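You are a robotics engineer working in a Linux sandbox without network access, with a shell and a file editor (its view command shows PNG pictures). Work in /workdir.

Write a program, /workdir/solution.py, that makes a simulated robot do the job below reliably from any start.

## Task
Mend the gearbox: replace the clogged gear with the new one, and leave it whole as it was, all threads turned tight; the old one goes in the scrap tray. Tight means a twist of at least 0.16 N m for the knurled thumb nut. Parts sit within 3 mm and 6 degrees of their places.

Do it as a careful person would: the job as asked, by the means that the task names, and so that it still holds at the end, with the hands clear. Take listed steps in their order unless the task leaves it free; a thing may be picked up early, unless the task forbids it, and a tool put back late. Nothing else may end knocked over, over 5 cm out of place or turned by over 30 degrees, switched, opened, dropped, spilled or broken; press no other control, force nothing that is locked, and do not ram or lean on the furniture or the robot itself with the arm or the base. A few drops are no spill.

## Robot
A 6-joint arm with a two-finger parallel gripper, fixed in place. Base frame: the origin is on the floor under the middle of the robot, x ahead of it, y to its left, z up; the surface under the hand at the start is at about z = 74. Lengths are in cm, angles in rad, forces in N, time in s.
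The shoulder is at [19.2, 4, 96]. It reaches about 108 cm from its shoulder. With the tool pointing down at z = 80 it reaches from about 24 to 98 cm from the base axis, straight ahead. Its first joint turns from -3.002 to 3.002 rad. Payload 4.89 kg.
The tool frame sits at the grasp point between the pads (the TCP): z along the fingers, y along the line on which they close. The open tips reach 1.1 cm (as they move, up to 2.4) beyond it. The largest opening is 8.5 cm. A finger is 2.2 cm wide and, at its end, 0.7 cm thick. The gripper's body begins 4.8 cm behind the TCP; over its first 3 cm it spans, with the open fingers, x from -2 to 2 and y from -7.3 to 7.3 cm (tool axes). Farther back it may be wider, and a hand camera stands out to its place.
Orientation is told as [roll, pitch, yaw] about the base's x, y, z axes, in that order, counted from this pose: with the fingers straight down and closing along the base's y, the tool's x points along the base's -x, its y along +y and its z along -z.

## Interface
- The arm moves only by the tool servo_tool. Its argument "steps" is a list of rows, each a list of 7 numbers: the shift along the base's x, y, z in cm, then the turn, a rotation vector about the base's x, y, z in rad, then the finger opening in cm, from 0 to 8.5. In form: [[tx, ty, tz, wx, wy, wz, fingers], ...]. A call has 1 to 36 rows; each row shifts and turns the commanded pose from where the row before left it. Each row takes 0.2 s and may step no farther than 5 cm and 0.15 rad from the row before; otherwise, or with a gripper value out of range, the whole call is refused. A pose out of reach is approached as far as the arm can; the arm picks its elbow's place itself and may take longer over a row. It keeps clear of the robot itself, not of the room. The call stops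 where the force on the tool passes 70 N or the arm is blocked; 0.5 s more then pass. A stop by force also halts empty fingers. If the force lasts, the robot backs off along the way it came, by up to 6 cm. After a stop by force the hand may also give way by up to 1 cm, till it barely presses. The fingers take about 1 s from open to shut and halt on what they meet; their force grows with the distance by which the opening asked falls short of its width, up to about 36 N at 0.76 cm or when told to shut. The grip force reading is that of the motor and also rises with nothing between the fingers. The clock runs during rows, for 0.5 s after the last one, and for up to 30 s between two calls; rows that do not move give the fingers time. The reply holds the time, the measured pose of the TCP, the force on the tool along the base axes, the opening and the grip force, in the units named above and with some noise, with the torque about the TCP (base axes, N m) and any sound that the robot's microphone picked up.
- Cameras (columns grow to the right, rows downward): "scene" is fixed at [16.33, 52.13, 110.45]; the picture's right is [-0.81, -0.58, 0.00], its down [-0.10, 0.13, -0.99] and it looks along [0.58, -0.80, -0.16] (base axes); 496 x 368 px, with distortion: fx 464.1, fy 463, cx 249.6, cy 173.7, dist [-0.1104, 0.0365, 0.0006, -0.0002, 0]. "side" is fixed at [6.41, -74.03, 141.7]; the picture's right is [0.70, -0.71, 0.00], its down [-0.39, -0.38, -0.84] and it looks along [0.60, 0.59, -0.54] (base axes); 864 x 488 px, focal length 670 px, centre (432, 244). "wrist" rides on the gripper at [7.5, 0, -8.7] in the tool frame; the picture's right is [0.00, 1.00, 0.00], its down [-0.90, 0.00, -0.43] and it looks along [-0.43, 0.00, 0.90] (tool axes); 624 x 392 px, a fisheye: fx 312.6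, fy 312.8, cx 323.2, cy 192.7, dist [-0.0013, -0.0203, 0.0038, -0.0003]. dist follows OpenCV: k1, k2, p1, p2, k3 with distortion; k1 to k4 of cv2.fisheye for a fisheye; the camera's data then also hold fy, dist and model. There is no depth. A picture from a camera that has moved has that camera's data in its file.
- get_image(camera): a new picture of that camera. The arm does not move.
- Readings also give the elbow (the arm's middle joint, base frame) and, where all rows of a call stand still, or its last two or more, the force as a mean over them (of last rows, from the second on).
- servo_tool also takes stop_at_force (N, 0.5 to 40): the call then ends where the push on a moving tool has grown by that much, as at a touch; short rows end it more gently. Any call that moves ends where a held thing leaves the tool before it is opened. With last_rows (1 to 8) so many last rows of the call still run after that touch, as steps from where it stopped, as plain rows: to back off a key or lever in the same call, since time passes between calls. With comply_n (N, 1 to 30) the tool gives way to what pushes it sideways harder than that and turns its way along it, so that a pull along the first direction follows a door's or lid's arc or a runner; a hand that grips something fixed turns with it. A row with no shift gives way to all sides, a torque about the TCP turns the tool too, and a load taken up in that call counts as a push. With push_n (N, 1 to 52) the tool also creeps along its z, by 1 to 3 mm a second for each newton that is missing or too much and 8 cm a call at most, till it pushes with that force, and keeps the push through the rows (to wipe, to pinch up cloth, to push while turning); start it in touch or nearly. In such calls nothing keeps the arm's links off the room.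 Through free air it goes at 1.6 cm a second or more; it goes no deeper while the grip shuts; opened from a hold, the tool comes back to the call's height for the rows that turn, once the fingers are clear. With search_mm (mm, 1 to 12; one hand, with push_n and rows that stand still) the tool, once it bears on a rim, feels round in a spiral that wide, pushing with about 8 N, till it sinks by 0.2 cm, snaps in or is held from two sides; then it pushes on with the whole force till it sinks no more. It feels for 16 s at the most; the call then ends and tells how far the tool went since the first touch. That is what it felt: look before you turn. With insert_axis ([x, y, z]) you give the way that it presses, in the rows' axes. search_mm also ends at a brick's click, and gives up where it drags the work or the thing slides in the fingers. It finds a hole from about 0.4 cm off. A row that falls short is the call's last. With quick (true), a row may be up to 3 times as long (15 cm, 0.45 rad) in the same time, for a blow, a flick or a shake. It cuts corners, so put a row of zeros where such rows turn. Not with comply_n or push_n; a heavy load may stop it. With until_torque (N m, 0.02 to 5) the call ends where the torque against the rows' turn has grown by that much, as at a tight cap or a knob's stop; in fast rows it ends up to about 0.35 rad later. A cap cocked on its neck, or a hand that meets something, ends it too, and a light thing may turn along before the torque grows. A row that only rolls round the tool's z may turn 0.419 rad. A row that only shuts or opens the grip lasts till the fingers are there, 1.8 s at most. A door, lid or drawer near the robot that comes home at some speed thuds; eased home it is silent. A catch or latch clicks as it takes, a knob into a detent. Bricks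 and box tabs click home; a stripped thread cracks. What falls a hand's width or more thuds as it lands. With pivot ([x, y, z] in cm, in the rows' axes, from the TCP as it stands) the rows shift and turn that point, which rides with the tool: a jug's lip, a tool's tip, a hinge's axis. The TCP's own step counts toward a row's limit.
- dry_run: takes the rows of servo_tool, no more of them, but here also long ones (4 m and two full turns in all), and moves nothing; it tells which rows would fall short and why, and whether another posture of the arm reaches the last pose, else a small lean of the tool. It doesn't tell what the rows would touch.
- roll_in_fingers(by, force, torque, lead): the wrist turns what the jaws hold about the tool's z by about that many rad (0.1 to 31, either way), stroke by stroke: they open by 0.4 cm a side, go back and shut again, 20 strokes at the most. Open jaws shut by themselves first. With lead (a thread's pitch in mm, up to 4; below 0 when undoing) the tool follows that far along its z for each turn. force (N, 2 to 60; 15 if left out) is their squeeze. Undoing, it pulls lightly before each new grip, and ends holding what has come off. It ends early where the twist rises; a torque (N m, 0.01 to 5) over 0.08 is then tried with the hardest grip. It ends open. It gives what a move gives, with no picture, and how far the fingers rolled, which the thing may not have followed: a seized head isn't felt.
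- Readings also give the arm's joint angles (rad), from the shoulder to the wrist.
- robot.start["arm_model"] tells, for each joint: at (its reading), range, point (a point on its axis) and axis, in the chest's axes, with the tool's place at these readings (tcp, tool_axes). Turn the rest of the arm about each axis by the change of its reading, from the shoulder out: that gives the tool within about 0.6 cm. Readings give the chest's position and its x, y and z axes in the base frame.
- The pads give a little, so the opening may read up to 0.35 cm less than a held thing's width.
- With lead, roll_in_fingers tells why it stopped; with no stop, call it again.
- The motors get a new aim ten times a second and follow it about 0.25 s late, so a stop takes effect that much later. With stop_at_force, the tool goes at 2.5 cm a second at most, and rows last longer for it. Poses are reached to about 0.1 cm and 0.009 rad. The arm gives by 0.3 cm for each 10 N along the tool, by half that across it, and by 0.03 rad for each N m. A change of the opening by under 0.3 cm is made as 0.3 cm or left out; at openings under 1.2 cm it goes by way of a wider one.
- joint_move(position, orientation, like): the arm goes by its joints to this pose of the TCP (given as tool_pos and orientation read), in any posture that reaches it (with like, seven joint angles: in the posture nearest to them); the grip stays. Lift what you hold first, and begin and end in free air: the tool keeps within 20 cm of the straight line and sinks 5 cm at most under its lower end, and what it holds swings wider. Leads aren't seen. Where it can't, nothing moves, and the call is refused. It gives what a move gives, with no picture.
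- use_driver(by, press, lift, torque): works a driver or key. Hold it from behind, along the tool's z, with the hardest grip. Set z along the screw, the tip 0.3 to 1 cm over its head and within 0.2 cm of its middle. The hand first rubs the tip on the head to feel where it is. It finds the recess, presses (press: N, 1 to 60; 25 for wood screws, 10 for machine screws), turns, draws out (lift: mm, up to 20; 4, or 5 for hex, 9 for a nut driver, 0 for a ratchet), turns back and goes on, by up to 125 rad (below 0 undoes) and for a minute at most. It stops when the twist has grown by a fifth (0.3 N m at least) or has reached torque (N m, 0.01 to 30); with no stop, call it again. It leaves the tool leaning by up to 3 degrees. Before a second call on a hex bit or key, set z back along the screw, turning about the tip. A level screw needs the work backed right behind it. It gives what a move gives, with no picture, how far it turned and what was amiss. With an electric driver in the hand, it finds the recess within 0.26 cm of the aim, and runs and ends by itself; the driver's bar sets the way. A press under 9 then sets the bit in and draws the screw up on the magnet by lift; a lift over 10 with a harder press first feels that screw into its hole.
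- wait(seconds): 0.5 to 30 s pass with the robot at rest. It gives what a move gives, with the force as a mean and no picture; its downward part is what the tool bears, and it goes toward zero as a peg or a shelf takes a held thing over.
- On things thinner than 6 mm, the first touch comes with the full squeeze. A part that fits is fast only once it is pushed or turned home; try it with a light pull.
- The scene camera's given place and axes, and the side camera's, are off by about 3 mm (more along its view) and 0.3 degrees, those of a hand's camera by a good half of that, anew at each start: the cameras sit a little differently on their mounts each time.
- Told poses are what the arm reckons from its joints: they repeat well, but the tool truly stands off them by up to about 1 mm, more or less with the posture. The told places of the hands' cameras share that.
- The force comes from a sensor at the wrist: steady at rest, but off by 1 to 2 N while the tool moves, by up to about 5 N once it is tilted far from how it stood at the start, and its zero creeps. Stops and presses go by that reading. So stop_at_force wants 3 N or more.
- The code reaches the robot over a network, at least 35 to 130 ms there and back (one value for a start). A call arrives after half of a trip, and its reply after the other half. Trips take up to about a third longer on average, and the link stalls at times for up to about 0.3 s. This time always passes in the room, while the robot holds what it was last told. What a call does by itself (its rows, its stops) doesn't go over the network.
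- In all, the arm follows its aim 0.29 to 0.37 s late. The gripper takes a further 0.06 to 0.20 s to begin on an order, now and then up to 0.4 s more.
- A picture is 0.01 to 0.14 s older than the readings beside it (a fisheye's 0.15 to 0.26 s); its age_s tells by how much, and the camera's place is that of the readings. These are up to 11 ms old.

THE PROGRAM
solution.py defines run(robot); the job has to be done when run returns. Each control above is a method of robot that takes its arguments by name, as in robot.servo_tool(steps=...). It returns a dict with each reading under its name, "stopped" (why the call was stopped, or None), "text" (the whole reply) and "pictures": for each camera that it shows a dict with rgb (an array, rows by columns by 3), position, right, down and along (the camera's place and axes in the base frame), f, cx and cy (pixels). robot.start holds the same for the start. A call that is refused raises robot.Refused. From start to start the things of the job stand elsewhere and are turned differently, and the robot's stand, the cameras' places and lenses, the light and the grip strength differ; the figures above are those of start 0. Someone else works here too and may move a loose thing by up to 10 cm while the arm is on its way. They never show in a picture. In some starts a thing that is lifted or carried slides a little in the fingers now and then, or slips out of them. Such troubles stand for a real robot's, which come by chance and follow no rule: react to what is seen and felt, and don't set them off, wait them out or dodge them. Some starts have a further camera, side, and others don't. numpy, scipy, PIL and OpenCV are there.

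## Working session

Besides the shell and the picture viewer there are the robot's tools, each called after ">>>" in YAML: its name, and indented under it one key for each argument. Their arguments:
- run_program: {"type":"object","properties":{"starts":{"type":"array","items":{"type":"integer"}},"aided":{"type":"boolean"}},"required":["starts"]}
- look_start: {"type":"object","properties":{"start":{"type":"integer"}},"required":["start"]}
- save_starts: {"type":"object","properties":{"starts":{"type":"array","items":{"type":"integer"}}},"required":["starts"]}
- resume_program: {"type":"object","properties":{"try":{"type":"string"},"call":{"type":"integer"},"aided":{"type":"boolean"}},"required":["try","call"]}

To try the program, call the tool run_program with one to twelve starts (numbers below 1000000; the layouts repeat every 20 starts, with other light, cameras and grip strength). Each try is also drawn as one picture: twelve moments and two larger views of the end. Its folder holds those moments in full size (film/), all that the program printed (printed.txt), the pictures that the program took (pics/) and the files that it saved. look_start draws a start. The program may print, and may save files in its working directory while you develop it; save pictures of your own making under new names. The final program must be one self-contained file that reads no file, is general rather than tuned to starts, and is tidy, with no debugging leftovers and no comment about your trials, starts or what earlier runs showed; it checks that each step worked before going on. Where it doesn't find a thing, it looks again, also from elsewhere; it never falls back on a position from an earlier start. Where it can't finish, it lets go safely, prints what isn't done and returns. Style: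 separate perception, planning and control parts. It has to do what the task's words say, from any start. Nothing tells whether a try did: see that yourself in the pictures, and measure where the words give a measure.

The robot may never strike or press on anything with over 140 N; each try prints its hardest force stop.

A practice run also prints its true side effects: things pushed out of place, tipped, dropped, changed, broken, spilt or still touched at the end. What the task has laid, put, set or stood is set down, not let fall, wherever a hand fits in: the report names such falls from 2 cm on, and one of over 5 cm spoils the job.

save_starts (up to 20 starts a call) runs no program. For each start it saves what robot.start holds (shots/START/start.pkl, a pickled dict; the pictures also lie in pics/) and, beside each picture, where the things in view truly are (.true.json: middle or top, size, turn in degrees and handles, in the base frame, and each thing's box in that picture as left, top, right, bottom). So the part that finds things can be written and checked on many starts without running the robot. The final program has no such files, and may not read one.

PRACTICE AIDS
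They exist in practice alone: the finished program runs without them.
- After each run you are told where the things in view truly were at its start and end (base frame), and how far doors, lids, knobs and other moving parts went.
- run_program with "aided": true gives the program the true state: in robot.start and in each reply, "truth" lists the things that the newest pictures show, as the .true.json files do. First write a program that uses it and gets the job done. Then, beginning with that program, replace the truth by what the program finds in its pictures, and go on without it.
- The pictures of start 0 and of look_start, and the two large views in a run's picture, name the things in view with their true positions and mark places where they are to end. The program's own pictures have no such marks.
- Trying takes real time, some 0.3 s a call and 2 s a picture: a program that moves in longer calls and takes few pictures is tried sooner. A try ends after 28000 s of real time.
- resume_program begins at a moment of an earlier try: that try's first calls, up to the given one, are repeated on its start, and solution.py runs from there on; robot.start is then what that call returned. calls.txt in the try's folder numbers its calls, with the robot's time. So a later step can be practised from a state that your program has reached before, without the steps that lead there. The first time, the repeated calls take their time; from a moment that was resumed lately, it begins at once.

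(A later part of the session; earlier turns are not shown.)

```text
   p47 confirm: d [ 0.04  -0.012  0.001] w [-0.  0. -0.] e 0.94 c 0.97
[876.9] located clogged gear [ 64.089 -39.84   75.115] yaw -1.046 tilt 0.00 [([64.0, -39.9, 75.1], -150.0, 0)]
The gearbox is mended.

start 7: the program ran to its end; ended at 816 s after 401 calls; force stops 0; side effects: none; picture: runs/022_start7/film.png
truly, at the start (base frame, cm): new gear middle [69.7, -16.3, 74.7], turned 134.0 degrees; filament guide middle [73.0, -5.7, 80.7], turned -90.0 degrees; large reduction gear middle [73.0, -5.0, 82.4], turned -90.0 degrees; gear cover middle [73.0, -5.0, 82.6], turned -90.0 degrees; bracket fan middle [73.0, -5.0, 84.4], turned -90.0 degrees; knurled thumb nut middle [68.8, -5.0, 85.2], turned -90.0 degrees; knurled thumb nut middle [77.2, -5.0, 85.2], turned -90.0 degrees; scrap tray top [79.0, -35.0, 74.4], turned -90.0 degrees
truly, at the end (base frame, cm): new gear middle [73.0, -5.0, 80.5], turned 162.0 degrees; filament guide middle [73.0, -5.7, 80.7], turned -90.0 degrees; large reduction gear middle [73.0, -5.0, 82.4], turned -90.0 degrees; gear cover middle [73.0, -4.9, 82.6], turned -90.0 degrees; bracket fan middle [73.0, -4.9, 84.4], turned -90.0 degrees; knurled thumb nut middle [68.8, -4.9, 85.2], turned -2.0 degrees; knurled thumb nut middle [77.2, -4.9, 85.2], turned 4.0 degrees; clogged gear middle [79.1, -34.8, 75.1], turned -149.0 degrees; scrap tray top [79.0, -35.0, 74.4], turned -90.0 degrees; scrap tray middle [79.0, -35.0, 75.5], turned -90.0 degrees; leaflet middle [104.5, -6.4, 87.3], turned -74.0 degrees
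593.1]   touch(4) at [72.95, -4.92, 86.21] left 0.63 [0.7, -0.1, 0.5]
   p34 on_seat fan bracket: d [ 0.037  0.04  -0.013] w [ 0.001  0.    -0.005] e 0.90 c 0.95 [([73.0, -4.9, 84.4], -90.0, 0)]
[597.2] == s14 fit the first thumb nut
   p35 confirm: d [ 0.    -0.04   0.004] w [ 0.    -0.    -0.001] e 0.78 c 0.76
   p35 spot first thumb nut: [69.1    9.519 73.984] yaw -0.001 tilt 0.000 e 0.78 c 0.76
[602.2] located first thumb nut [69.098  9.56  75.215] yaw 0.000 tilt 0.00 [([58.6, -9.0, 75.2], -111.0, 0), ([69.2, 9.5, 75.2], -112.0, 0)]
[608.6] grip 2.35 35.7 miss [-0.008  0.    -0.01 ]
   p36 in_fingers: d [-0.091  0.009  0.129] w [-0.    0.01 -0.  ] e 0.94 c 0.89
   in hand, expected [77.16  -5.025 87.255] [([58.6, -9.0, 75.2], -111.0, 0), ([77.2, -5.0, 87.3], -112.0, 0)]
[622.5]   touch(4) at [77.2, -4.98, 88.2] left 0.67 [0.7, 0.2, -0.2]
[629.4]   pull False 88.13 [-0.9, 0.3, 2.8]
 tw -0.09 stop tw 0.17  tw 0.28  tw 0.22    p37 on_seat first thumb nut: d [-0.074  0.029  0.106] w [-0.    -0.005 -0.   ] e 0.89 c 0.83 [([58.6, -9.0, 75.2], -111.0, 0), ([77.2, -5.0, 85.2], 4.0, 0)]
[700.2] == s15 fit the second thumb nut
   p38 confirm: d [0.061 0.028 0.004] w [ 0.    -0.    -0.001] e 0.91 c 0.78
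[705.5] located second thumb nut [58.528 -9.02  75.215] yaw 0.000 tilt 0.00 [([58.6, -9.0, 75.2], -111.0, 0), ([77.2, -5.0, 85.2], 4.0, 0)]
[710.7] grip 2.35 35.2 miss [-0.033  0.006 -0.02 ]
   p39 in_fingers: d [-0.102  0.019  0.143] w [-0.     0.015 -0.   ] e 0.93 c 0.75
   in hand, expected [68.78  -4.938 87.265] [([68.9, -4.9, 87.3], -112.0, 0), ([77.2, -5.0, 85.2], 4.0, 0)]
[724.2]   touch(4) at [68.81, -5.0, 88.24] left 0.71 [0.6, -0.3, 0.3]
[731.0]   pull False 88.16 [2.7, -1.2, 4.8]
 tw -0.07 stop tw 0.13  tw 0.21  tw 0.22  tw 0.18  tw 0.27  tw 0.3    p40 on_seat second thumb nut: d [-0.061 -0.022  0.115] w [-0.    -0.004 -0.   ] e 0.91 c 0.79 [([68.8, -4.9, 85.2], -2.0, 0), ([77.2, -4.9, 85.2], 4.0, 0)]
[804.5] == s16 see that the clogged gear is in the tray
   p41 confirm: d [ 0.008 -0.044 -0.009] w [-0.  0.  0.] e 0.78 c 0.99
   p41 spot scrap tray: [ 78.911 -35.038  73.963] yaw -0.003 tilt 0.001 e 0.98 c 0.99
[808.6] located scrap tray [ 78.912 -35.038  75.463] yaw -0.003 tilt 0.00 [([79.0, -35.0, 74.4], -90.0, None), ([79.0, -35.0, 75.5], -90.0, 0)]
   p42 confirm: d [ 0.083 -0.011  0.003] w [ 0. -0. -0.] e 0.94 c 0.96
[812.8] located clogged gear [ 78.97  -34.79   75.029] yaw -1.031 tilt 0.00 [([79.1, -34.8, 75.1], -149.0, 0)]
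The gearbox is mended.

start 8: the program ran to its end; ended at 862 s after 417 calls; force stops 0; side effects: none; picture: runs/022_start8/film.png
truly, at the start (base frame, cm): new gear middle [56.9, 8.2, 74.7], turned 126.0 degrees; filament guide middle [63.0, -5.7, 80.7], turned -90.0 degrees; large reduction gear middle [63.0, -5.0, 82.4], turned -90.0 degrees; gear cover middle [63.0, -5.0, 82.6], turned -90.0 degrees; bracket fan middle [63.0, -5.0, 84.4], turned -90.0 degrees; knurled thumb nut middle [58.8, -5.0, 85.2], turned -90.0 degrees; knurled thumb nut middle [67.2, -5.0, 85.2], turned -90.0 degrees; clogged gear middle [63.0, -5.0, 80.5], turned -90.0 degrees; scrap tray top [69.0, -35.0, 74.4], turned -90.0 degrees
truly, at the end (base frame, cm): new gear middle [63.0, -5.0, 80.5], turned -151.0 degrees; filament guide middle [63.0, -5.7, 80.7], turned -91.0 degrees; large reduction gear middle [63.0, -4.9, 82.4], turned -90.0 degrees; gear cover middle [63.0, -5.0, 82.6], turned -90.0 degrees; bracket fan middle [63.0, -5.0, 84.4], turned -90.0 degrees; knurled thumb nut middle [58.8, -5.0, 85.2], turned 5.0 degrees; knurled thumb nut middle [67.2, -5.0, 85.2], turned -124.0 degrees; clogged gear middle [68.6, -35.4, 75.1], turned -150.0 degrees; scrap tray top [69.0, -35.0, 74.4], turned -90.0 degrees; scrap tray middle [69.0, -35.0, 75.5], turned -90.0 degrees
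 0.79 c 0.77
   p35 spot first thumb nut: [ 49.546 -11.525  74.025] yaw -0.001 tilt 0.000 e 0.79 c 0.77
[609.0] located first thumb nut [ 49.569 -11.51   75.255] yaw -0.000 tilt 0.00 [([50.1, 2.5, 75.2], -108.0, 0), ([49.5, -11.5, 75.2], -109.0, 0)]
[615.4] grip 2.36 32.3 miss [0.064 0.015 0.02 ]
   p36 in_fingers: d [-0.059  0.028  0.013] w [-0.001  0.001  0.   ] e 0.84 c 0.91
   in hand, expected [67.2   -5.02  87.265] [([50.1, 2.5, 75.2], -108.0, 0), ([67.2, -5.0, 87.2], -110.0, 0)]
[629.2]   touch(4) at [67.29, -4.99, 88.53] left 0.96 [0.0, 0.1, 1.2]
[636.1]   pull False 88.23 [-4.1, 1.8, 1.1]
 tw -0.08 stop tw 0.17  tw 0.22  tw 0.26    p37 on_seat first thumb nut: d [-0.035  0.006  0.079] w [-0.001 -0.002  0.   ] e 0.88 c 0.77 [([50.1, 2.5, 75.2], -108.0, 0), ([67.2, -5.0, 85.2], -124.0, 0)]
[715.5] == s15 fit the second thumb nut
   p38 confirm: d [ 0.102 -0.003  0.002] w [ 0.     0.    -0.001] e 0.64 c 0.74
   p38 spot second thumb nut: [50.122  2.528 74.022] yaw -0.000 tilt 0.000 e 0.64 c 0.74
   p39 leads second thumb nut: [[50.5, 2.5, 75.3], [60.9, -4.4, 86.3], [63.5, -33.1, 76.4], [69.1, 53.7, 75.3]] [([50.1, 2.5, 75.2], -108.0, 0), ([67.2, -5.0, 85.2], -124.0, 0)]
   p42 anyhow 3 views at [50.689  2.563 75.255]: [50.12   2.539 75.257] yaw -0.02 tilt 0.00 e 0.74 c 0.76 cpu 3
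[746.2] located second thumb nut [50.12   2.539 75.257] yaw -0.023 tilt 0.00 [([50.1, 2.5, 75.2], -108.0, 0), ([67.2, -5.0, 85.2], -124.0, 0)]
[761.9] grip 2.36 32.4 miss [-0.03  -0.013  0.038]
   p43 in_fingers: d [-0.132  0.012  0.082] w [-0.     0.012  0.   ] e 0.93 c 0.75
   in hand, expected [58.802 -4.97  87.345] [([58.8, -5.0, 87.3], -107.0, 0), ([67.2, -5.0, 85.2], -124.0, 0)]
[775.4]   touch(4) at [58.8, -4.96, 88.32] left 0.75 [0.0, 0.0, 1.8]
[782.3]   pull False 88.27 [-1.9, 1.4, 6.1]
 tw -0.06 stop tw 0.17  tw 0.21  tw 0.22  tw 0.3    p44 on_seat second thumb nut: d [-0.065 -0.035  0.154] w [-0.001 -0.002  0.   ] e 0.92 c 0.75 [([58.8, -5.0, 85.2], 5.0, 0), ([67.2, -5.0, 85.2], -124.0, 0)]
[852.0] == s16 see that the clogged gear is in the tray
   p45 confirm: d [-0.02   0.021  0.006] w [ 0.    -0.001 -0.001] e 0.89 c 0.98
[856.1] located scrap tray [ 68.635 -35.188  75.479] yaw -0.002 tilt 0.00 [([69.0, -35.0, 74.4], -90.0, None), ([69.0, -35.0, 75.5], -90.0, 0)]
   p46 confirm: d [0.046 0.004 0.003] w [ 0.  0. -0.] e 0.93 c 0.98
[858.4] located clogged gear [ 68.648 -35.39   75.07 ] yaw -1.049 tilt 0.00 [([68.6, -35.4, 75.1], -150.0, 0)]
The gearbox is mended.

start 9: the program ran to its end; ended at 841 s after 411 calls; force stops 0; side effects: none; picture: runs/022_start9/film.png
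truly, at the start (base frame, cm): new gear middle [45.0, -9.5, 74.7], turned 93.0 degrees; filament guide middle [63.0, -15.7, 80.7], turned -90.0 degrees; large reduction gear middle [63.0, -15.0, 82.4], turned -90.0 degrees; gear cover middle [63.0, -15.0, 82.6], turned -90.0 degrees; bracket fan middle [63.0, -15.0, 84.4], turned -90.0 degrees; knurled thumb nut middle [58.8, -15.0, 85.2], turned -90.0 degrees; knurled thumb nut middle [67.2, -15.0, 85.2], turned -90.0 degrees; scrap tray top [69.0, -45.0, 74.4], turned -90.0 degrees
truly, at the end (base frame, cm): new gear middle [63.0, -15.0, 80.5], turned 156.0 degrees; filament guide middle [63.0, -15.7, 80.7], turned -90.0 degrees; large reduction gear middle [63.0, -15.0, 82.4], turned -90.0 degrees; gear cover middle [63.0, -15.0, 82.6], turned -90.0 degrees; bracket fan middle [63.0, -15.0, 84.4], turned -90.0 degrees; knurled thumb nut middle [58.8, -14.9, 85.2], turned 1.0 degrees; knurled thumb nut middle [67.2, -14.9, 85.2], turned 5.0 degrees; clogged gear middle [68.6, -44.9, 75.1], turned -149.0 degrees; scrap tray top [69.0, -45.0, 74.4], turned -90.0 degrees; scrap tray middle [69.0, -45.0, 75.5], turned -90.0 degrees; leaflet middle [95.9, -22.5, 87.3], turned -76.0 degrees
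h(4) at [63.05, -14.97, 86.2] left 0.62 [0.1, -0.3, 0.9]
   p36 on_seat fan bracket: d [ 0.071 -0.033 -0.085] w [-0.001 -0.004  0.004] e 0.92 c 0.94 [([63.0, -15.0, 84.4], -90.0, 0)]
[628.2] == s15 fit the first thumb nut
   p37 confirm: d [ 0.001 -0.004  0.004] w [-0.    -0.     0.002] e 0.81 c 0.77
   p37 spot first thumb nut: [ 56.546 -28.515  73.984] yaw -0.000 tilt 0.000 e 0.80 c 0.77
[633.3] located first thumb nut [ 56.543 -28.512  75.215] yaw -0.000 tilt 0.00 [([50.0, -22.5, 75.2], -97.0, 0), ([56.5, -28.5, 75.2], -99.0, 0)]
[639.6] grip 2.35 41.4 miss [ 0.033 -0.003 -0.05 ]
   p38 in_fingers: d [-0.067  0.021  0.112] w [-0.     0.021  0.   ] e 0.89 c 0.87
   in hand, expected [ 67.153 -14.97   87.245] [([50.0, -22.5, 75.2], -97.0, 0), ([67.2, -15.0, 87.3], -99.0, 0)]
[653.6]   touch(4) at [67.15, -14.94, 88.15] left 0.62 [0.1, 0.3, 0.5]
[660.5]   pull False 88.08 [-1.0, 0.4, 4.6]
 tw -0.11 stop tw 0.19  tw 0.24  tw 0.27    p39 on_seat first thumb nut: d [-0.027 -0.016  0.098] w [ 0.001  0.    -0.   ] e 0.93 c 0.83 [([50.0, -22.5, 75.2], -97.0, 0), ([67.2, -15.0, 85.2], 5.0, 0)]
[730.2] == s16 fit the second thumb nut
   p40 confirm: d [ 0.001 -0.015 -0.   ] w [-0.    -0.     0.002] e 0.84 c 0.77
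   p40 spot second thumb nut: [ 50.005 -22.466  73.979] yaw 0.000 tilt 0.000 e 0.84 c 0.77
[735.5] located second thumb nut [ 50.003 -22.452  75.215] yaw -0.000 tilt 0.00 [([50.0, -22.5, 75.2], -97.0, 0), ([67.2, -15.0, 85.2], 5.0, 0)]
[741.5] grip 2.35 41.4 miss [ 0.049 -0.019 -0.05 ]
   p41 in_fingers: d [-0.113  0.021  0.171] w [-0.     0.017  0.   ] e 0.92 c 0.76
   in hand, expected [ 58.795 -14.98   87.245] [([58.8, -15.0, 87.3], -97.0, 0), ([67.2, -15.0, 85.2], 5.0, 0)]
[755.0]   touch(4) at [58.79, -14.95, 88.17] left 0.64 [-0.4, -0.1, 0.5]
[761.8]   pull False 88.09 [-3.0, -1.8, 5.7]
 tw -0.16 stop tw 0.25  tw 0.32    p42 on_seat second thumb nut: d [-0.039  0.005  0.092] w [ 0.    -0.002  0.   ] e 0.92 c 0.79 [([58.8, -14.9, 85.2], 1.0, 0), ([67.2, -14.9, 85.2], 5.0, 0)]
[831.3] == s17 see that the clogged gear is in the tray
   p43 confirm: d [ 0.015 -0.005 -0.006] w [ 0.     0.    -0.002] e 0.94 c 0.98
[835.4] located scrap tray [ 68.586 -44.811  75.461] yaw 3.141 tilt 0.00 [([69.0, -45.0, 74.4], -90.0, None), ([69.0, -45.0, 75.5], -90.0, 0)]
   p44 confirm: d [-0.018  0.     0.004] w [ 0.  0. -0.] e 0.96 c 0.92
[837.7] located clogged gear [ 68.632 -44.88   75.069] yaw -1.048 tilt 0.00 [([68.6, -44.9, 75.1], -149.0, 0)]
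The gearbox is mended.

start 10: the program ran to its end; ended at 874 s after 418 calls; force stops 0; side effects: none; picture: runs/022_start10/film.png
truly, at the start (base frame, cm): new gear middle [83.9, -23.7, 74.7], turned 71.0 degrees; filament guide middle [73.0, -15.7, 80.7], turned -90.0 degrees; large reduction gear middle [73.0, -15.0, 82.4], turned -90.0 degrees; gear cover middle [73.0, -15.0, 82.6], turned -90.0 degrees; bracket fan middle [73.0, -15.0, 84.4], turned -90.0 degrees; knurled thumb nut middle [68.8, -15.0, 85.2], turned -90.0 degrees; knurled thumb nut middle [77.2, -15.0, 85.2], turned -90.0 degrees; scrap tray top [79.0, -45.0, 74.4], turned -90.0 degrees
truly, at the end (base frame, cm): new gear middle [73.0, -14.9, 80.5], turned 121.0 degrees; filament guide middle [73.0, -15.6, 80.7], turned -90.0 degrees; large reduction gear middle [73.0, -15.0, 82.4], turned -90.0 degrees; gear cover middle [73.0, -14.9, 82.6], turned -90.0 degrees; bracket fan middle [73.0, -15.0, 84.4], turned -90.0 degrees; knurled thumb nut middle [68.8, -15.0, 85.2], turned -57.0 degrees; knurled thumb nut middle [77.2, -15.0, 85.2], turned 2.0 degrees; clogged gear middle [78.7, -44.8, 75.1], turned -144.0 degrees; scrap tray top [79.0, -45.0, 74.4], turned -90.0 degrees; scrap tray middle [79.0, -45.0, 75.5], turned -90.0 degrees; leaflet middle [103.9, -15.4, 87.3], turned -82.0 degrees

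   in hand, expected [ 73.047 -14.946  86.765] [([73.0, -15.0, 86.7], -90.0, 0)]
[644.6]   touch(4) at [73.08, -14.98, 86.28] left 0.62 [-0.1, -0.3, 1.5]
   p39 on_seat fan bracket: d [ 0.032  0.021 -0.041] w [0.001 0.001 0.001] e 0.92 c 0.94 [([73.0, -15.0, 84.4], -90.0, 0)]
[648.9] == s16 fit the first thumb nut
   p40 confirm: d [-0.005  0.056  0.001] w [ 0. -0.  0.] e 0.80 c 0.75
   p40 spot first thumb nut: [59.951 -7.514 74.061] yaw -0.000 tilt 0.000 e 0.80 c 0.75
[654.0] located first thumb nut [59.957 -7.57  75.295] yaw -0.000 tilt 0.00 [([69.6, -29.4, 75.2], -102.0, 0), ([59.9, -7.6, 75.2], -104.0, 0)]
[660.3] grip 2.36 34.7 miss [0.019 0.014 0.   ]
   p41 in_fingers: d [ 0.027  0.021 -0.039] w [-0.    -0.008 -0.   ] e 0.87 c 0.91
   in hand, expected [ 77.249 -14.945  87.265] [([69.6, -29.4, 75.2], -102.0, 0), ([77.2, -15.0, 87.2], -104.0, 1)]
[675.0]   touch(4) at [77.25, -14.94, 88.34] left 0.73 [-0.7, 0.2, 0.7]
[682.0]   pull False 88.23 [-1.7, 0.5, 4.3]
 tw -0.15 stop tw 0.17  tw 0.26  tw 0.27    p42 on_seat first thumb nut: d [-0.04   0.027  0.048] w [-0.001 -0.003 -0.   ] e 0.89 c 0.84 [([69.6, -29.4, 75.2], -102.0, 0), ([77.2, -15.0, 85.2], 2.0, 0)]
[753.4] == s17 fit the second thumb nut
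   p43 confirm: d [0.028 0.097 0.005] w [-0.    -0.    -0.001] e 0.85 c 0.78
[758.8] located second thumb nut [ 69.557 -29.47   75.295] yaw -0.000 tilt 0.00 [([69.6, -29.4, 75.2], -102.0, 0), ([77.2, -15.0, 85.2], 2.0, 0)]
[764.6] grip 2.32 34.6 miss [0.05  0.001 0.05 ]
   p44 in_fingers: d [-0.054  0.024  0.094] w [-0.     0.015 -0.   ] e 0.88 c 0.78
   in hand, expected [ 68.819 -14.907  87.365] [([68.9, -14.9, 87.2], -102.0, 1), ([77.2, -15.0, 85.2], 2.0, 0)]
[778.7]   touch(4) at [68.84, -14.97, 88.32] left 0.71 [-1.2, -0.6, -3.0]
[785.9]   pull False 88.31 [-0.8, 0.4, 0.2]
 tw -0.1 stop tw 0.14  tw 0.14  tw 0.24  tw 0.28    p45 on_seat second thumb nut: d [-0.084  0.003  0.174] w [-0.003 -0.003 -0.   ] e 0.89 c 0.79 [([68.8, -15.0, 85.2], -57.0, 0), ([77.2, -15.0, 85.2], 2.0, 0)]
[864.3] == s18 see that the clogged gear is in the tray
   p46 confirm: d [0.045 0.005 0.003] w [ 0.    -0.     0.001] e 0.92 c 0.97
[868.5] located scrap tray [ 78.693 -44.794  75.555] yaw 0.001 tilt 0.00 [([79.0, -45.0, 74.4], -90.0, None), ([79.0, -45.0, 75.5], -90.0, 0)]
   p47 confirm: d [0.037 0.019 0.002] w [ 0.  0. -0.] e 0.94 c 0.92
[870.9] located clogged gear [ 78.697 -44.81   75.152] yaw -1.051 tilt 0.00 [([78.7, -44.8, 75.1], -144.0, 0)]
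The gearbox is mended.

start 11: the program ran to its end; ended at 868 s after 413 calls; force stops 0; side effects: none; picture: runs/022_start11/film.png
truly, at the start (base frame, cm): new gear middle [52.4, -34.7, 74.7], turned -173.0 degrees; filament guide middle [58.0, -20.7, 80.7], turned -90.0 degrees; large reduction gear middle [58.0, -20.0, 82.4], turned -90.0 degrees; gear cover middle [58.0, -20.0, 82.6], turned -90.0 degrees; bracket fan middle [58.0, -20.0, 84.4], turned -90.0 degrees; knurled thumb nut middle [53.8, -20.0, 85.2], turned -90.0 degrees; knurled thumb nut middle [62.2, -20.0, 85.2], turned -90.0 degrees; clogged gear middle [58.0, -20.0, 80.5], turned -90.0 degrees; scrap tray top [64.0, -50.0, 74.4], turned -90.0 degrees
truly, at the end (base frame, cm): new gear middle [58.0, -19.9, 80.5], turned -111.0 degrees; filament guide middle [58.0, -20.7, 80.7], turned -90.0 degrees; large reduction gear middle [58.0, -20.0, 82.4], turned -90.0 degrees; gear cover middle [58.1, -20.0, 82.6], turned -90.0 degrees; bracket fan middle [58.0, -20.0, 84.4], turned -90.0 degrees; knurled thumb nut middle [53.8, -19.9, 85.2], turned -3.0 degrees; knurled thumb nut middle [62.2, -19.9, 85.2], turned -16.0 degrees; clogged gear middle [64.0, -49.3, 75.1], turned -148.0 degrees; scrap tray top [64.0, -50.0, 74.4], turned -90.0 degrees; scrap tray middle [64.0, -50.0, 75.5], turned -90.0 degrees; leaflet middle [87.8, -29.4, 87.3], turned -72.0 degrees
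   p35 in_fingers: d [ 0.096 -0.007 -0.062] w [0.    0.001 0.   ] e 0.78 c 0.95
   in hand, expected [ 57.941 -19.946  86.705] [([58.0, -20.0, 86.8], -90.0, 0)]
[639.8]   touch(4) at [57.93, -19.93, 86.13] left 0.55 [0.4, 0.0, 1.2]
   p36 on_seat fan bracket: d [ 0.027  0.01  -0.055] w [ 0.001 -0.     0.002] e 0.91 c 0.94 [([58.0, -20.0, 84.4], -90.0, 0)]
[644.3] == s15 fit the first thumb nut
   p37 confirm: d [ 0.095 -0.022  0.003] w [ 0.    -0.    -0.001] e 0.86 c 0.77
[649.5] located first thumb nut [53.541 -5.41  75.216] yaw 0.000 tilt 0.00 [([43.5, -24.1, 75.2], -90.0, 0), ([53.7, -5.4, 75.2], -99.0, 0)]
[655.0] grip 2.36 40.2 miss [-0.013 -0.001 -0.021]
   p38 in_fingers: d [0.026 0.008 0.121] w [ 0.     0.008 -0.   ] e 0.92 c 0.85
   in hand, expected [ 62.163 -19.95   87.265] [([43.5, -24.1, 75.2], -90.0, 0), ([62.3, -20.0, 87.3], -98.0, 0)]
[669.2]   touch(4) at [62.22, -19.95, 88.21] left 0.68 [3.8, -1.7, -3.3]
[676.3]   pull False 88.17 [4.4, -0.4, 1.2]
 tw -0.04 stop tw 0.19  tw 0.24  tw 0.3    p39 on_seat first thumb nut: d [-0.034  0.007  0.111] w [-0.001 -0.004 -0.   ] e 0.89 c 0.80 [([43.5, -24.1, 75.2], -90.0, 0), ([62.2, -20.0, 85.2], -16.0, 0)]
[751.7] == s16 fit the second thumb nut
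   p40 confirm: d [-0.024  0.005  0.002] w [ 0.     0.    -0.001] e 0.91 c 0.76
[757.1] located second thumb nut [ 43.531 -24.04   75.216] yaw 0.000 tilt 0.00 [([43.5, -24.1, 75.2], -90.0, 0), ([62.2, -20.0, 85.2], -16.0, 0)]
[763.5] grip 2.36 40.9 miss [0.01  0.023 0.009]
   p41 in_fingers: d [-0.126  0.004  0.13 ] w [-0.     0.015  0.   ] e 0.89 c 0.71
   in hand, expected [ 53.745 -19.977  87.355] [([53.7, -20.0, 87.4], -93.0, 0), ([62.2, -20.0, 85.2], -16.0, 0)]
[777.2]   touch(4) at [53.73, -19.89, 88.18] left 0.65 [0.2, 0.1, 0.4]
[784.4]   pull False 88.1 [-2.8, 2.6, 5.8]
 tw 0.0 stop tw 0.14  tw 0.18  tw 0.27  tw 0.3    p42 on_seat second thumb nut: d [-0.051  0.016  0.139] w [-0.    -0.001 -0.   ] e 0.94 c 0.78 [([53.8, -19.9, 85.2], -3.0, 0), ([62.2, -19.9, 85.2], -16.0, 0)]
[857.8] == s17 see that the clogged gear is in the tray
   p43 confirm: d [0.009 0.009 0.01 ] w [-0.    -0.001 -0.002] e 0.92 c 0.94
[862.0] located scrap tray [ 64.087 -49.264  75.887] yaw -0.001 tilt 0.00 [([64.0, -50.0, 74.4], -90.0, None), ([64.0, -50.0, 75.5], -90.0, 0)]
   p44 confirm: d [-0.166 -0.016 -0.005] w [-0. -0.  0.] e 0.96 c 0.92
[864.5] located clogged gear [ 64.    -49.24   75.472] yaw -1.048 tilt 0.00 [([64.0, -49.3, 75.1], -148.0, 0)]
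The gearbox is mended.

start 12: the program ran to its end; ended at 187 s after 76 calls; force stops 0; side effects: none; picture: runs/022_start12/film.png
truly, at the start (base frame, cm): new gear middle [74.3, -33.7, 74.7], turned -27.0 degrees; filament guide middle [68.0, -25.7, 80.7], turned -90.0 degrees; large reduction gear middle [68.0, -25.0, 82.4], turned -90.0 degrees; gear cover middle [68.0, -25.0, 82.6], turned -90.0 degrees; bracket fan middle [68.0, -25.0, 84.4], turned -90.0 degrees; knurled thumb nut middle [63.8, -25.0, 85.2], turned -90.0 degrees; knurled thumb nut middle [72.2, -25.0, 85.2], turned -90.0 degrees; scrap tray top [74.0, -55.0, 74.4], turned -90.0 degrees
truly, at the end (base frame, cm): new gear middle [74.3, -33.7, 74.7], turned -27.0 degrees; filament guide middle [68.0, -25.7, 80.7], turned -90.0 degrees; large reduction gear middle [68.0, -24.9, 82.4], turned -90.0 degrees; gear cover middle [68.0, -25.0, 82.6], turned -90.0 degrees; bracket fan middle [68.0, -25.0, 84.4], turned -90.0 degrees; knurled thumb nut middle [60.3, -21.6, 75.3], turned -28.0 degrees; knurled thumb nut middle [72.2, -25.0, 85.2], turned -90.0 degrees; scrap tray top [74.0, -55.0, 74.4], turned -90.0 degrees; leaflet middle [97.8, -14.5, 87.3], turned -90.0 degrees; scrap tray middle [74.0, -55.0, 75.5], turned -90.0 degrees
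[0.0] == s01 find the things
[26.4] gearbox True [ 68.047 -24.948  74.12 ] yaw 0.003 tilt 0.000 [ 0.144 -0.041 -0.075  0.     0.001 -0.     0.005]
   p5 spot scrap tray: [ 74.313 -54.492  74.128] yaw -0.005 tilt 0.000 e 0.92 c 0.99
   p5 spot new gear: [ 74.382 -33.671  74.118] yaw 0.000 tilt 0.000 e 0.96 c 0.95
[40.5]   touch(3) at [54.59, -18.43, 76.42] left 0.91 [0.1, 0.2, 0.9]
[41.9] felt 74.03 [ 68.046 -24.948  74.03 ] yaw 0.003 tilt 0.000 [ 0.142 -0.078  0.005  0.     0.001 -0.     0.001]
[41.9] == s02 take off the second thumb nut
[53.2] grip 2.38 43.1 miss [0.037 0.013 0.02 ]
[142.8]   pull True 88.96 [-0.2, -0.1, -0.4]
take off the second thumb nut: it slipped out of the fingers
[148.4] DROP second thumb nut at [58.18, -21.0, 91.5] stopped in row 13: the held thing left the tool; the commanded pose is now the measured one [0.0, 0.0, 1.0]] heard: thud stopped in row 13: the held thing left the tool; the commanded pose is now the measured one
[149.9] == s03 take off the second thumb nut
   p6 leads second thumb nut: [[66.1, -25.3, 86.3], [60.3, -21.7, 75.3], [72.6, -47.8, 75.3], [69.3, -54.0, 75.7]] [([60.3, -21.6, 75.3], -28.0, 51), ([72.2, -25.0, 85.2], -90.0, 0)]
   p9 anyhow 3 views at [ 66.517 -26.017  86.315]: [ 67.794 -25.57   84.6  ] yaw -0.44 tilt 0.48 e 0.77 c 0.96 cpu 6
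[168.4] located second thumb nut [ 67.794 -25.57   84.6  ] yaw -0.445 tilt 0.48 [([60.3, -21.6, 75.3], -28.0, 51), ([72.2, -25.0, 85.2], -90.0, 0)]
   p10 confirm: d [ 0.178  0.018 -0.002] w [ 0.    -0.     0.222] e 0.78 c 0.99
   p10 spot second thumb nut: None
[179.9] located second thumb nut [ 67.972 -25.552  84.597] yaw -0.222 tilt 0.48 [([60.3, -21.6, 75.3], -28.0, 51), ([72.2, -25.0, 85.2], -90.0, 0)]
Stopped: the fingers can't get at the second thumb nut. Not done: take off the second thumb nut, take off the first thumb nut, take off the fan bracket, take off the gear cover, take off the large gear, take off the filament guide, scrap the clogged gear, fit the new gear, fit the filament guide, fit the large gear, fit the gear cover, fit the fan bracket, fit the first thumb nut, fit the second thumb nut, see that the clogged gear is in the tray.

start 13: the program ran to its end; ended at 968 s after 470 calls; force stops 0; side effects: none; picture: runs/022_start13/film.png
truly, at the start (base frame, cm): new gear middle [75.2, -14.2, 74.7], turned -58.0 degrees; filament guide middle [68.0, -5.7, 80.7], turned -90.0 degrees; large reduction gear middle [68.0, -5.0, 82.4], turned -90.0 degrees; gear cover middle [68.0, -5.0, 82.6], turned -90.0 degrees; bracket fan middle [68.0, -5.0, 84.4], turned -90.0 degrees; knurled thumb nut middle [63.8, -5.0, 85.2], turned -90.0 degrees; knurled thumb nut middle [72.2, -5.0, 85.2], turned -90.0 degrees; scrap tray top [74.0, -35.0, 74.4], turned -90.0 degrees; leaflet middle [96.7, 0.2, 87.3], turned -83.0 degrees
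truly, at the end (base frame, cm): filament guide middle [68.0, -5.8, 80.7], turned -90.0 degrees; large reduction gear middle [68.0, -5.0, 82.4], turned -90.0 degrees; gear cover middle [68.0, -5.0, 82.6], turned -90.0 degrees; bracket fan middle [68.0, -5.0, 84.4], turned -90.0 degrees; knurled thumb nut middle [63.8, -5.0, 85.2], turned 7.0 degrees; knurled thumb nut middle [72.2, -5.0, 85.2], turned -1.0 degrees; clogged gear middle [73.6, -35.2, 75.3], turned 90.0 degrees; scrap tray top [74.0, -35.0, 74.4], turned -90.0 degrees; scrap tray middle [74.0, -35.0, 75.5], turned -90.0 degrees
 w [ 0.001 -0.002  0.001] e 0.89 c 0.94 [([68.0, -5.0, 84.4], -90.0, 0)]
[745.1] == s17 fit the first thumb nut
   p54 confirm: d [0.037 0.005 0.001] w [ 0. -0.  0.] e 0.74 c 0.76
   p54 spot first thumb nut: [54.54   1.496 74.081] yaw -0.000 tilt 0.000 e 0.72 c 0.76
[750.2] located first thumb nut [54.503  1.49  75.315] yaw -0.000 tilt 0.00 [([61.5, -18.5, 75.2], -105.0, 0), ([54.5, 1.5, 75.2], -112.0, 0)]
[755.9] grip 2.37 34.0 miss [ 0.022 -0.016 -0.03 ]
   p55 in_fingers: d [-0.014 -0.015  0.039] w [ 0.     0.006 -0.   ] e 0.89 c 0.90
   in hand, expected [72.223 -4.995 87.345] [([61.5, -18.5, 75.2], -105.0, 0), ([72.2, -5.0, 87.3], -112.0, 0)]
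[770.3]   touch(4) at [72.21, -4.98, 88.29] left 0.66 [-0.2, -0.5, 0.2]
[777.4]   pull False 88.22 [-4.5, 0.8, 3.5]
 tw -0.01 stop tw 0.12  tw 0.13  tw 0.15  tw 0.21  tw 0.25  tw 0.31    p56 on_seat first thumb nut: d [-0.052 -0.008  0.105] w [-0.001 -0.004 -0.   ] e 0.86 c 0.81 [([61.5, -18.5, 75.2], -105.0, 0), ([72.2, -5.0, 85.2], -1.0, 0)]
[853.0] == s18 fit the second thumb nut
   p57 confirm: d [ 0.009 -0.025  0.007] w [ 0.    -0.    -0.001] e 0.85 c 0.78
   p57 spot second thumb nut: [ 61.481 -18.555  74.087] yaw -0.001 tilt 0.000 e 0.84 c 0.78
[858.0] located second thumb nut [ 61.473 -18.53   75.315] yaw -0.000 tilt 0.00 [([61.5, -18.5, 75.2], -105.0, 0), ([72.2, -5.0, 85.2], -1.0, 0)]
[864.5] grip 2.37 33.9 miss [-0.004 -0.028  0.04 ]
   p58 in_fingers: d [-0.127 -0.042  0.104] w [ 0.     0.009 -0.   ] e 0.90 c 0.77
   in hand, expected [63.753 -5.015 87.355] [([63.7, -5.0, 87.3], -104.0, 0), ([72.2, -5.0, 85.2], -1.0, 0)]
[878.5]   touch(4) at [63.79, -4.98, 88.35] left 0.72 [-0.5, -0.1, 0.1]
[885.5]   pull False 88.28 [-1.8, 0.0, 4.2]
 tw -0.11 stop tw 0.17  tw 0.25  tw 0.28    p59 on_seat second thumb nut: d [-0.05  -0.011  0.116] w [-0.003 -0.003 -0.   ] e 0.92 c 0.79 [([63.8, -5.0, 85.2], 7.0, 0), ([72.2, -5.0, 85.2], -1.0, 0)]
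[957.6] == s19 see that the clogged gear is in the tray
   p60 confirm: d [-0.005  0.054  0.011] w [ 0.    -0.001 -0.   ] e 0.90 c 0.98
[961.8] located scrap tray [ 73.674 -35.216  75.4  ] yaw 3.141 tilt 0.00 [([74.0, -35.0, 74.4], -90.0, None), ([74.0, -35.0, 75.5], -90.0, 0)]
   p61 confirm: d [-0.03  -0.012  0.001] w [ 0.     0.    -0.014] e 0.51 c 0.95
   p61 spot clogged gear: [ 74.058 -35.241  74.083] yaw -0.001 tilt 0.000 e 0.73 c 0.94
[964.2] located clogged gear [ 74.058 -35.241  74.783] yaw -0.001 tilt 0.00 [([73.6, -35.2, 75.3], 90.0, 90)]
The gearbox is mended.

start 14: the program ran to its end; ended at 838 s after 401 calls; force stops 0; side effects: none; picture: runs/022_start14/film.png
truly, at the start (base frame, cm): new gear middle [74.0, -28.2, 74.7], turned 74.0 degrees; filament guide middle [68.0, -15.7, 80.7], turned -90.0 degrees; large reduction gear middle [68.0, -15.0, 82.4], turned -90.0 degrees; gear cover middle [68.0, -15.0, 82.6], turned -90.0 degrees; bracket fan middle [68.0, -15.0, 84.4], turned -90.0 degrees; knurled thumb nut middle [63.8, -15.0, 85.2], turned -90.0 degrees; knurled thumb nut middle [72.2, -15.0, 85.2], turned -90.0 degrees; scrap tray top [74.0, -45.0, 74.4], turned -90.0 degrees
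truly, at the end (base frame, cm): new gear middle [68.0, -15.0, 80.5], turned 136.0 degrees; filament guide middle [68.1, -15.7, 80.7], turned -90.0 degrees; large reduction gear middle [68.0, -15.0, 82.4], turned -90.0 degrees; gear cover middle [68.0, -14.9, 82.6], turned -90.0 degrees; bracket fan middle [68.0, -14.9, 84.4], turned -90.0 degrees; knurled thumb nut middle [63.8, -15.0, 85.2], turned 1.0 degrees; knurled thumb nut middle [72.2, -14.9, 85.2], turned 3.0 degrees; clogged gear middle [74.0, -45.1, 75.1], turned -150.0 degrees; scrap tray top [74.0, -45.0, 74.4], turned -90.0 degrees; scrap tray middle [74.0, -45.0, 75.5], turned -90.0 degrees

   in hand, expected [ 67.974 -14.965  86.665] [([68.0, -14.9, 86.7], -90.0, 0)]
[614.6]   touch(4) at [68.04, -14.95, 86.2] left 0.6 [0.4, -0.4, 0.9]
   p35 on_seat fan bracket: d [ 0.065  0.01  -0.082] w [ 0.    -0.004 -0.001] e 0.94 c 0.95 [([68.0, -14.9, 84.4], -90.0, 0)]
[619.1] == s14 fit the first thumb nut
   p36 confirm: d [-0.068 -0.003 -0.   ] w [ 0.    -0.     0.001] e 0.84 c 0.76
   p36 spot first thumb nut: [ 52.973 -15.993  74.   ] yaw 0.000 tilt 0.000 e 0.84 c 0.76
[624.3] located first thumb nut [ 53.041 -15.991  75.235] yaw -0.000 tilt 0.00 [([56.1, -24.0, 75.2], -101.0, 0), ([53.0, -16.0, 75.2], -103.0, 0)]
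[629.9] grip 2.33 31.1 miss [0.012 0.01  0.01 ]
   p37 in_fingers: d [-0.11   0.039  0.014] w [-0.001  0.014  0.   ] e 0.91 c 0.87
   in hand, expected [ 72.157 -14.962  87.325] [([56.1, -24.0, 75.2], -101.0, 0), ([72.1, -14.9, 87.3], -103.0, 0)]
[644.5]   touch(4) at [72.14, -14.93, 88.25] left 0.7 [0.6, 0.4, 0.3]
[651.5]   pull False 88.15 [-0.7, -0.1, 3.8]
 tw -0.11 stop tw 0.14  tw 0.19  tw 0.22  tw 0.28    p38 on_seat first thumb nut: d [-0.05  -0.005  0.104] w [-0.001 -0.003  0.   ] e 0.89 c 0.82 [([56.1, -24.0, 75.2], -101.0, 0), ([72.2, -15.0, 85.2], 3.0, 0)]
[724.5] == s15 fit the second thumb nut
   p39 confirm: d [0.018 0.001 0.004] w [-0. -0.  0.] e 0.85 c 0.76
[729.9] located second thumb nut [ 56.031 -24.001  75.235] yaw -0.000 tilt 0.00 [([56.1, -24.0, 75.2], -101.0, 0), ([72.2, -15.0, 85.2], 3.0, 0)]
[735.4] grip 2.33 30.6 miss [0.037 0.019 0.03 ]
   p40 in_fingers: d [-0.061  0.011  0.054] w [-0.    0.01 -0.  ] e 0.81 c 0.76
   in hand, expected [ 63.707 -14.965  87.315] [([63.8, -15.0, 87.3], -101.0, 0), ([72.2, -15.0, 85.2], 3.0, 0)]
[749.0]   touch(4) at [63.8, -14.97, 88.26] left 0.71 [0.7, 0.0, 0.6]
[756.1]   pull False 88.2 [-0.6, 0.4, 4.2]
 tw -0.14 stop tw 0.18  tw 0.24  tw 0.24    p41 on_seat second thumb nut: d [-0.05   0.002  0.106] w [-0.002 -0.001  0.   ] e 0.92 c 0.78 [([63.8, -15.0, 85.2], 1.0, 0), ([72.2, -14.9, 85.2], 3.0, 0)]
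[827.6] == s16 see that the clogged gear is in the tray
   p42 confirm: d [-0.005  0.03  -0.012] w [ 0.     0.001 -0.003] e 0.95 c 0.99
[831.9] located scrap tray [ 73.914 -45.031  75.46 ] yaw -0.003 tilt 0.00 [([74.0, -45.0, 74.4], -90.0, None), ([74.0, -45.0, 75.5], -90.0, 0)]
   p43 confirm: d [0.011 0.053 0.002] w [-0.  0. -0.] e 0.94 c 0.93
[834.3] located clogged gear [ 73.962 -45.1    75.086] yaw -1.052 tilt 0.00 [([74.0, -45.1, 75.1], -150.0, 0)]
The gearbox is mended.

start 15: the program ran to its end; ended at 1244 s after 584 calls; force stops 0; side effects: none; picture: runs/022_start15/film.png
truly, at the start (base frame, cm): new gear middle [53.5, -18.3, 74.7], turned 106.0 degrees; filament guide middle [63.0, -10.7, 80.7], turned -90.0 degrees; large reduction gear middle [63.0, -10.0, 82.4], turned -90.0 degrees; gear cover middle [63.0, -10.0, 82.6], turned -90.0 degrees; bracket fan middle [63.0, -10.0, 84.4], turned -90.0 degrees; knurled thumb nut middle [58.8, -10.0, 85.2], turned -90.0 degrees; knurled thumb nut middle [67.2, -10.0, 85.2], turned -90.0 degrees; scrap tray top [69.0, -40.0, 74.4], turned -90.0 degrees
truly, at the end (base frame, cm): new gear middle [63.0, -10.0, 80.5], turned 163.0 degrees; filament guide middle [63.0, -10.8, 80.7], turned -90.0 degrees; large reduction gear middle [63.0, -10.0, 82.4], turned -90.0 degrees; gear cover middle [63.0, -10.0, 82.6], turned -90.0 degrees; bracket fan middle [62.9, -9.9, 84.4], turned -90.0 degrees; knurled thumb nut middle [58.8, -10.0, 85.2], turned 3.0 degrees; knurled thumb nut middle [67.2, -10.0, 85.2], turned 7.0 degrees; clogged gear middle [69.3, -39.7, 75.1], turned -146.0 degrees; scrap tray top [69.0, -40.0, 74.4], turned -90.0 degrees; scrap tray middle [69.0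, -40.0, 75.5], turned -90.0 degrees
00 [([49.5, -3.5, 75.2], -102.0, 0), ([67.2, -10.0, 85.2], 7.0, 0)]
[1090.5] grip 2.35 31.7 miss [ 0.024 -0.012 -0.012]
   p74 in_fingers: d [-0.149  0.011  0.213] w [-0.001  0.01   0.   ] e 0.90 c 0.75
   in hand, expected [58.894 -9.982 87.315] [([58.8, -10.0, 87.3], -106.0, 0), ([67.2, -10.0, 85.2], 7.0, 0)]
fit the second thumb nut: it has shifted in the fingers
[1097.6] == s22 fit the second thumb nut
[1108.0]   touch(3.5) at [56.57, -23.52, 77.74] left 1.97 [-0.8, 0.4, -0.7]
   p75 confirm: d [-0.015 -0.032  0.007] w [ 0.    -0.    -0.001] e 0.86 c 0.78
[1110.8] located second thumb nut [ 56.554 -23.52   75.256] yaw -1.963 tilt 0.00 [([56.5, -23.5, 75.2], -106.0, 0), ([67.2, -10.0, 85.2], 7.0, 0)]
[1116.1] grip 2.35 31.8 miss [ 0.01  -0.031 -0.071]
   p76 in_fingers: d [-0.167  0.015  0.251] w [-0.     0.002  0.   ] e 0.90 c 0.75
   in hand, expected [ 58.922 -10.005  87.275] [([58.8, -10.0, 87.3], -105.0, 1), ([67.2, -10.0, 85.2], 7.0, 0)]
fit the second thumb nut: it has shifted in the fingers
[1123.4] == s23 fit the second thumb nut
[1133.8]   touch(3.5) at [56.5, -23.54, 77.7] left 1.93 [-0.6, 0.6, -0.4]
   p77 confirm: d [-0.046 -0.016  0.006] w [ 0.    -0.    -0.001] e 0.87 c 0.77
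[1136.7] located second thumb nut [ 56.494 -23.54   75.256] yaw -1.963 tilt 0.00 [([56.4, -23.5, 75.2], -105.0, 0), ([67.2, -10.0, 85.2], 7.0, 0)]
[1143.0] grip 2.35 32.1 miss [ 0.017 -0.01   0.059]
   p78 in_fingers: d [-0.143  0.003  0.055] w [-0.     0.004  0.   ] e 0.91 c 0.75
   in hand, expected [ 58.872 -10.02   87.355] [([58.8, -10.0, 87.3], -105.0, 1), ([67.2, -10.0, 85.2], 7.0, 0)]
[1156.7]   touch(4) at [58.81, -9.97, 88.31] left 0.74 [-0.8, 0.5, -0.4]
[1163.6]   pull False 88.26 [-4.7, 2.3, 5.2]
 tw -0.04 stop tw 0.18  tw 0.24  tw 0.26    p79 on_seat second thumb nut: d [-0.074  0.001  0.124] w [-0.001 -0.001 -0.   ] e 0.91 c 0.77 [([58.8, -10.0, 85.2], 3.0, 0), ([67.2, -10.0, 85.2], 7.0, 0)]
[1233.8] == s24 see that the clogged gear is in the tray
   p80 confirm: d [ 0.013 -0.028 -0.006] w [-0.     0.     0.003] e 0.94 c 0.99
[1238.0] located scrap tray [ 68.992 -39.986  75.496] yaw -0.002 tilt 0.00 [([69.0, -40.0, 74.4], -90.0, None), ([69.0, -40.0, 75.5], -90.0, 0)]
   p81 confirm: d [-0.097  0.183  0.   ] w [-0. -0. -0.] e 0.59 c 0.95
   p81 spot clogged gear: [ 69.605 -39.744  74.019] yaw 0.000 tilt 0.000 e 0.91 c 0.93
[1240.4] located clogged gear [ 69.605 -39.744  74.719] yaw 0.000 tilt 0.00 [([69.3, -39.7, 75.1], -146.0, 0)]
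The gearbox is mended.
```

```bash
cd /workdir
for s in 4 5 6 7 8 9 10 11 12 13 14 15; do echo "--$s"; grep -E "^(take|fit|scrap|see|find|For)|DROP|anyhow|free grasp" runs/022_start$s/printed.txt | sed 's/stopped in row.*//' | cut -c1-150 | head -24; done
```

```text
--4
take off the second thumb nut: it slipped out of the fingers
[149.2] DROP second thumb nut at [53.11, -24.96, 81.3] 
   p10 anyhow 3 views at [ 54.413 -25.862  75.245]: [ 54.117 -25.855  75.103] yaw 0.89 tilt 1.20 e 0.79 c 0.44 cpu 3
[199.3]   free grasp second thumb nut w 2.35 lean 0.0 heading -0.72 -> tilt 1.2 lean 0.0
   p15 anyhow 3 views at [ 59.118 -44.965  75.245]: [ 58.969 -45.035  75.087] yaw 2.49 tilt 1.21 e 0.80 c 0.49 cpu 3
[259.7]   free grasp second thumb nut w 2.35 lean 0.52 heading 0.98 -> tilt 0.0 lean 0.68
   p19 anyhow 3 views at [56.66  -6.421 75.245]: [56.051 -6.424 75.247] yaw -2.87 tilt 0.00 e 0.75 c 0.75 cpu 3
   p32 anyhow 1 views at [ 74.082 -54.937  75.51 ]: [ 74.395 -54.904  75.233] yaw 0.01 tilt 0.09 e 0.96 c 0.99 cpu 2
For now, the scrap tray wasn't found.
--5
fit the new gear: it has shifted in the fingers
[608.5]   free grasp gear cover w 2.72 lean 0.0 heading -0.24 -> tilt 0.0 lean 0.0
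   p38 anyhow 3 views at [ 54.107 -36.283  75.08 ]: [ 54.069 -36.077  75.109] yaw 1.09 tilt 0.00 e 0.95 c 0.99 cpu 14
--6
fit the new gear: it has shifted in the fingers
--7
--8
   p42 anyhow 3 views at [50.689  2.563 75.255]: [50.12   2.539 75.257] yaw -0.02 tilt 0.00 e 0.74 c 0.76 cpu 3
--9
fit the new gear: it has shifted in the fingers
--10
scrap the clogged gear: it slipped out of the fingers
[427.7] DROP clogged gear at [73.08, -14.92, 91.62] 
scrap the clogged gear: it lies on its seat
--11
fit the new gear: it has shifted in the fingers
--12
take off the second thumb nut: it slipped out of the fingers
[148.4] DROP second thumb nut at [58.18, -21.0, 91.5] 
   p9 anyhow 3 views at [ 66.517 -26.017  86.315]: [ 67.794 -25.57   84.6  ] yaw -0.44 tilt 0.48 e 0.77 c 0.96 cpu 6
--13
take off the filament guide: it slipped out of the fingers
[378.2] DROP filament guide at [70.41, -5.01, 84.19] 
take off the filament guide: it lies on its seat
scrap the clogged gear: it slipped out of the fingers
[439.6] DROP clogged gear at [71.91, -25.96, 91.76] 
   p23 anyhow 3 views at [ 71.684 -19.12   74.78 ]: [ 71.597 -19.1    74.989] yaw 2.45 tilt 1.57 e 0.85 c 0.82 cpu 2
[485.2]   free grasp clogged gear w 1.78 lean 0.0 heading 0.88 -> tilt 1.57 lean 0.0
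   p37 anyhow 3 views at [ 74.428 -35.273  74.99 ]: [ 73.698 -35.236  75.42 ] yaw 1.58 tilt 1.57 e 0.93 c 0.95 cpu 3
--14
--15
scrap the clogged gear: it slipped out of the fingers
[422.7] DROP clogged gear at [69.06, -39.91, 82.89] 
   p22 anyhow 3 views at [ 69.729 -39.744  75.101]: [ 69.36  -39.929  74.74 ] yaw -2.71 tilt 0.00 e 0.61 c 0.91 cpu 3
fit the new gear: it has shifted in the fingers
fit the new gear: it has shifted in the fingers
fit the filament guide: it slipped out of the fingers
[563.4] DROP filament guide at [62.65, 16.71, 90.02] 
   p34 anyhow 3 views at [63.904 16.51  74.886]: [64.273 16.016 74.898] yaw -0.01 tilt 0.00 e 0.98 c 0.99 cpu 25
fit the gear cover: it slipped out of the fingers
[695.1] DROP gear cover at [54.07, -31.01, 91.52] 
   p44 anyhow 3 views at [ 53.637 -31.005  75.081]: [ 53.977 -31.021  75.1  ] yaw 0.00 tilt 0.00 e 0.98 c 0.98 cpu 11
   p57 anyhow 3 views at [59.576  4.462 75.256]: [58.981  4.441 75.254] yaw -1.27 tilt 0.00 e 0.83 c 0.77 cpu 3
   p64 anyhow 3 views at [ 64.23  -39.919  75.793]: None cpu 1
   p68 anyhow 3 views at [ 60.836 -10.887  86.305]: [ 62.387 -10.163  84.987] yaw -0.26 tilt 1.66 e 0.76 c 0.90 cpu 5
fit the second thumb nut: it had to be drawn into the open first
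   p73 anyhow 3 views at [50.138 -3.537 75.256]: [49.542 -3.488 75.247] yaw -1.89 tilt 0.00 e 0.78 c 0.77 cpu 3
fit the second thumb nut: it has shifted in the fingers
fit the second thumb nut: it has shifted in the fingers
```

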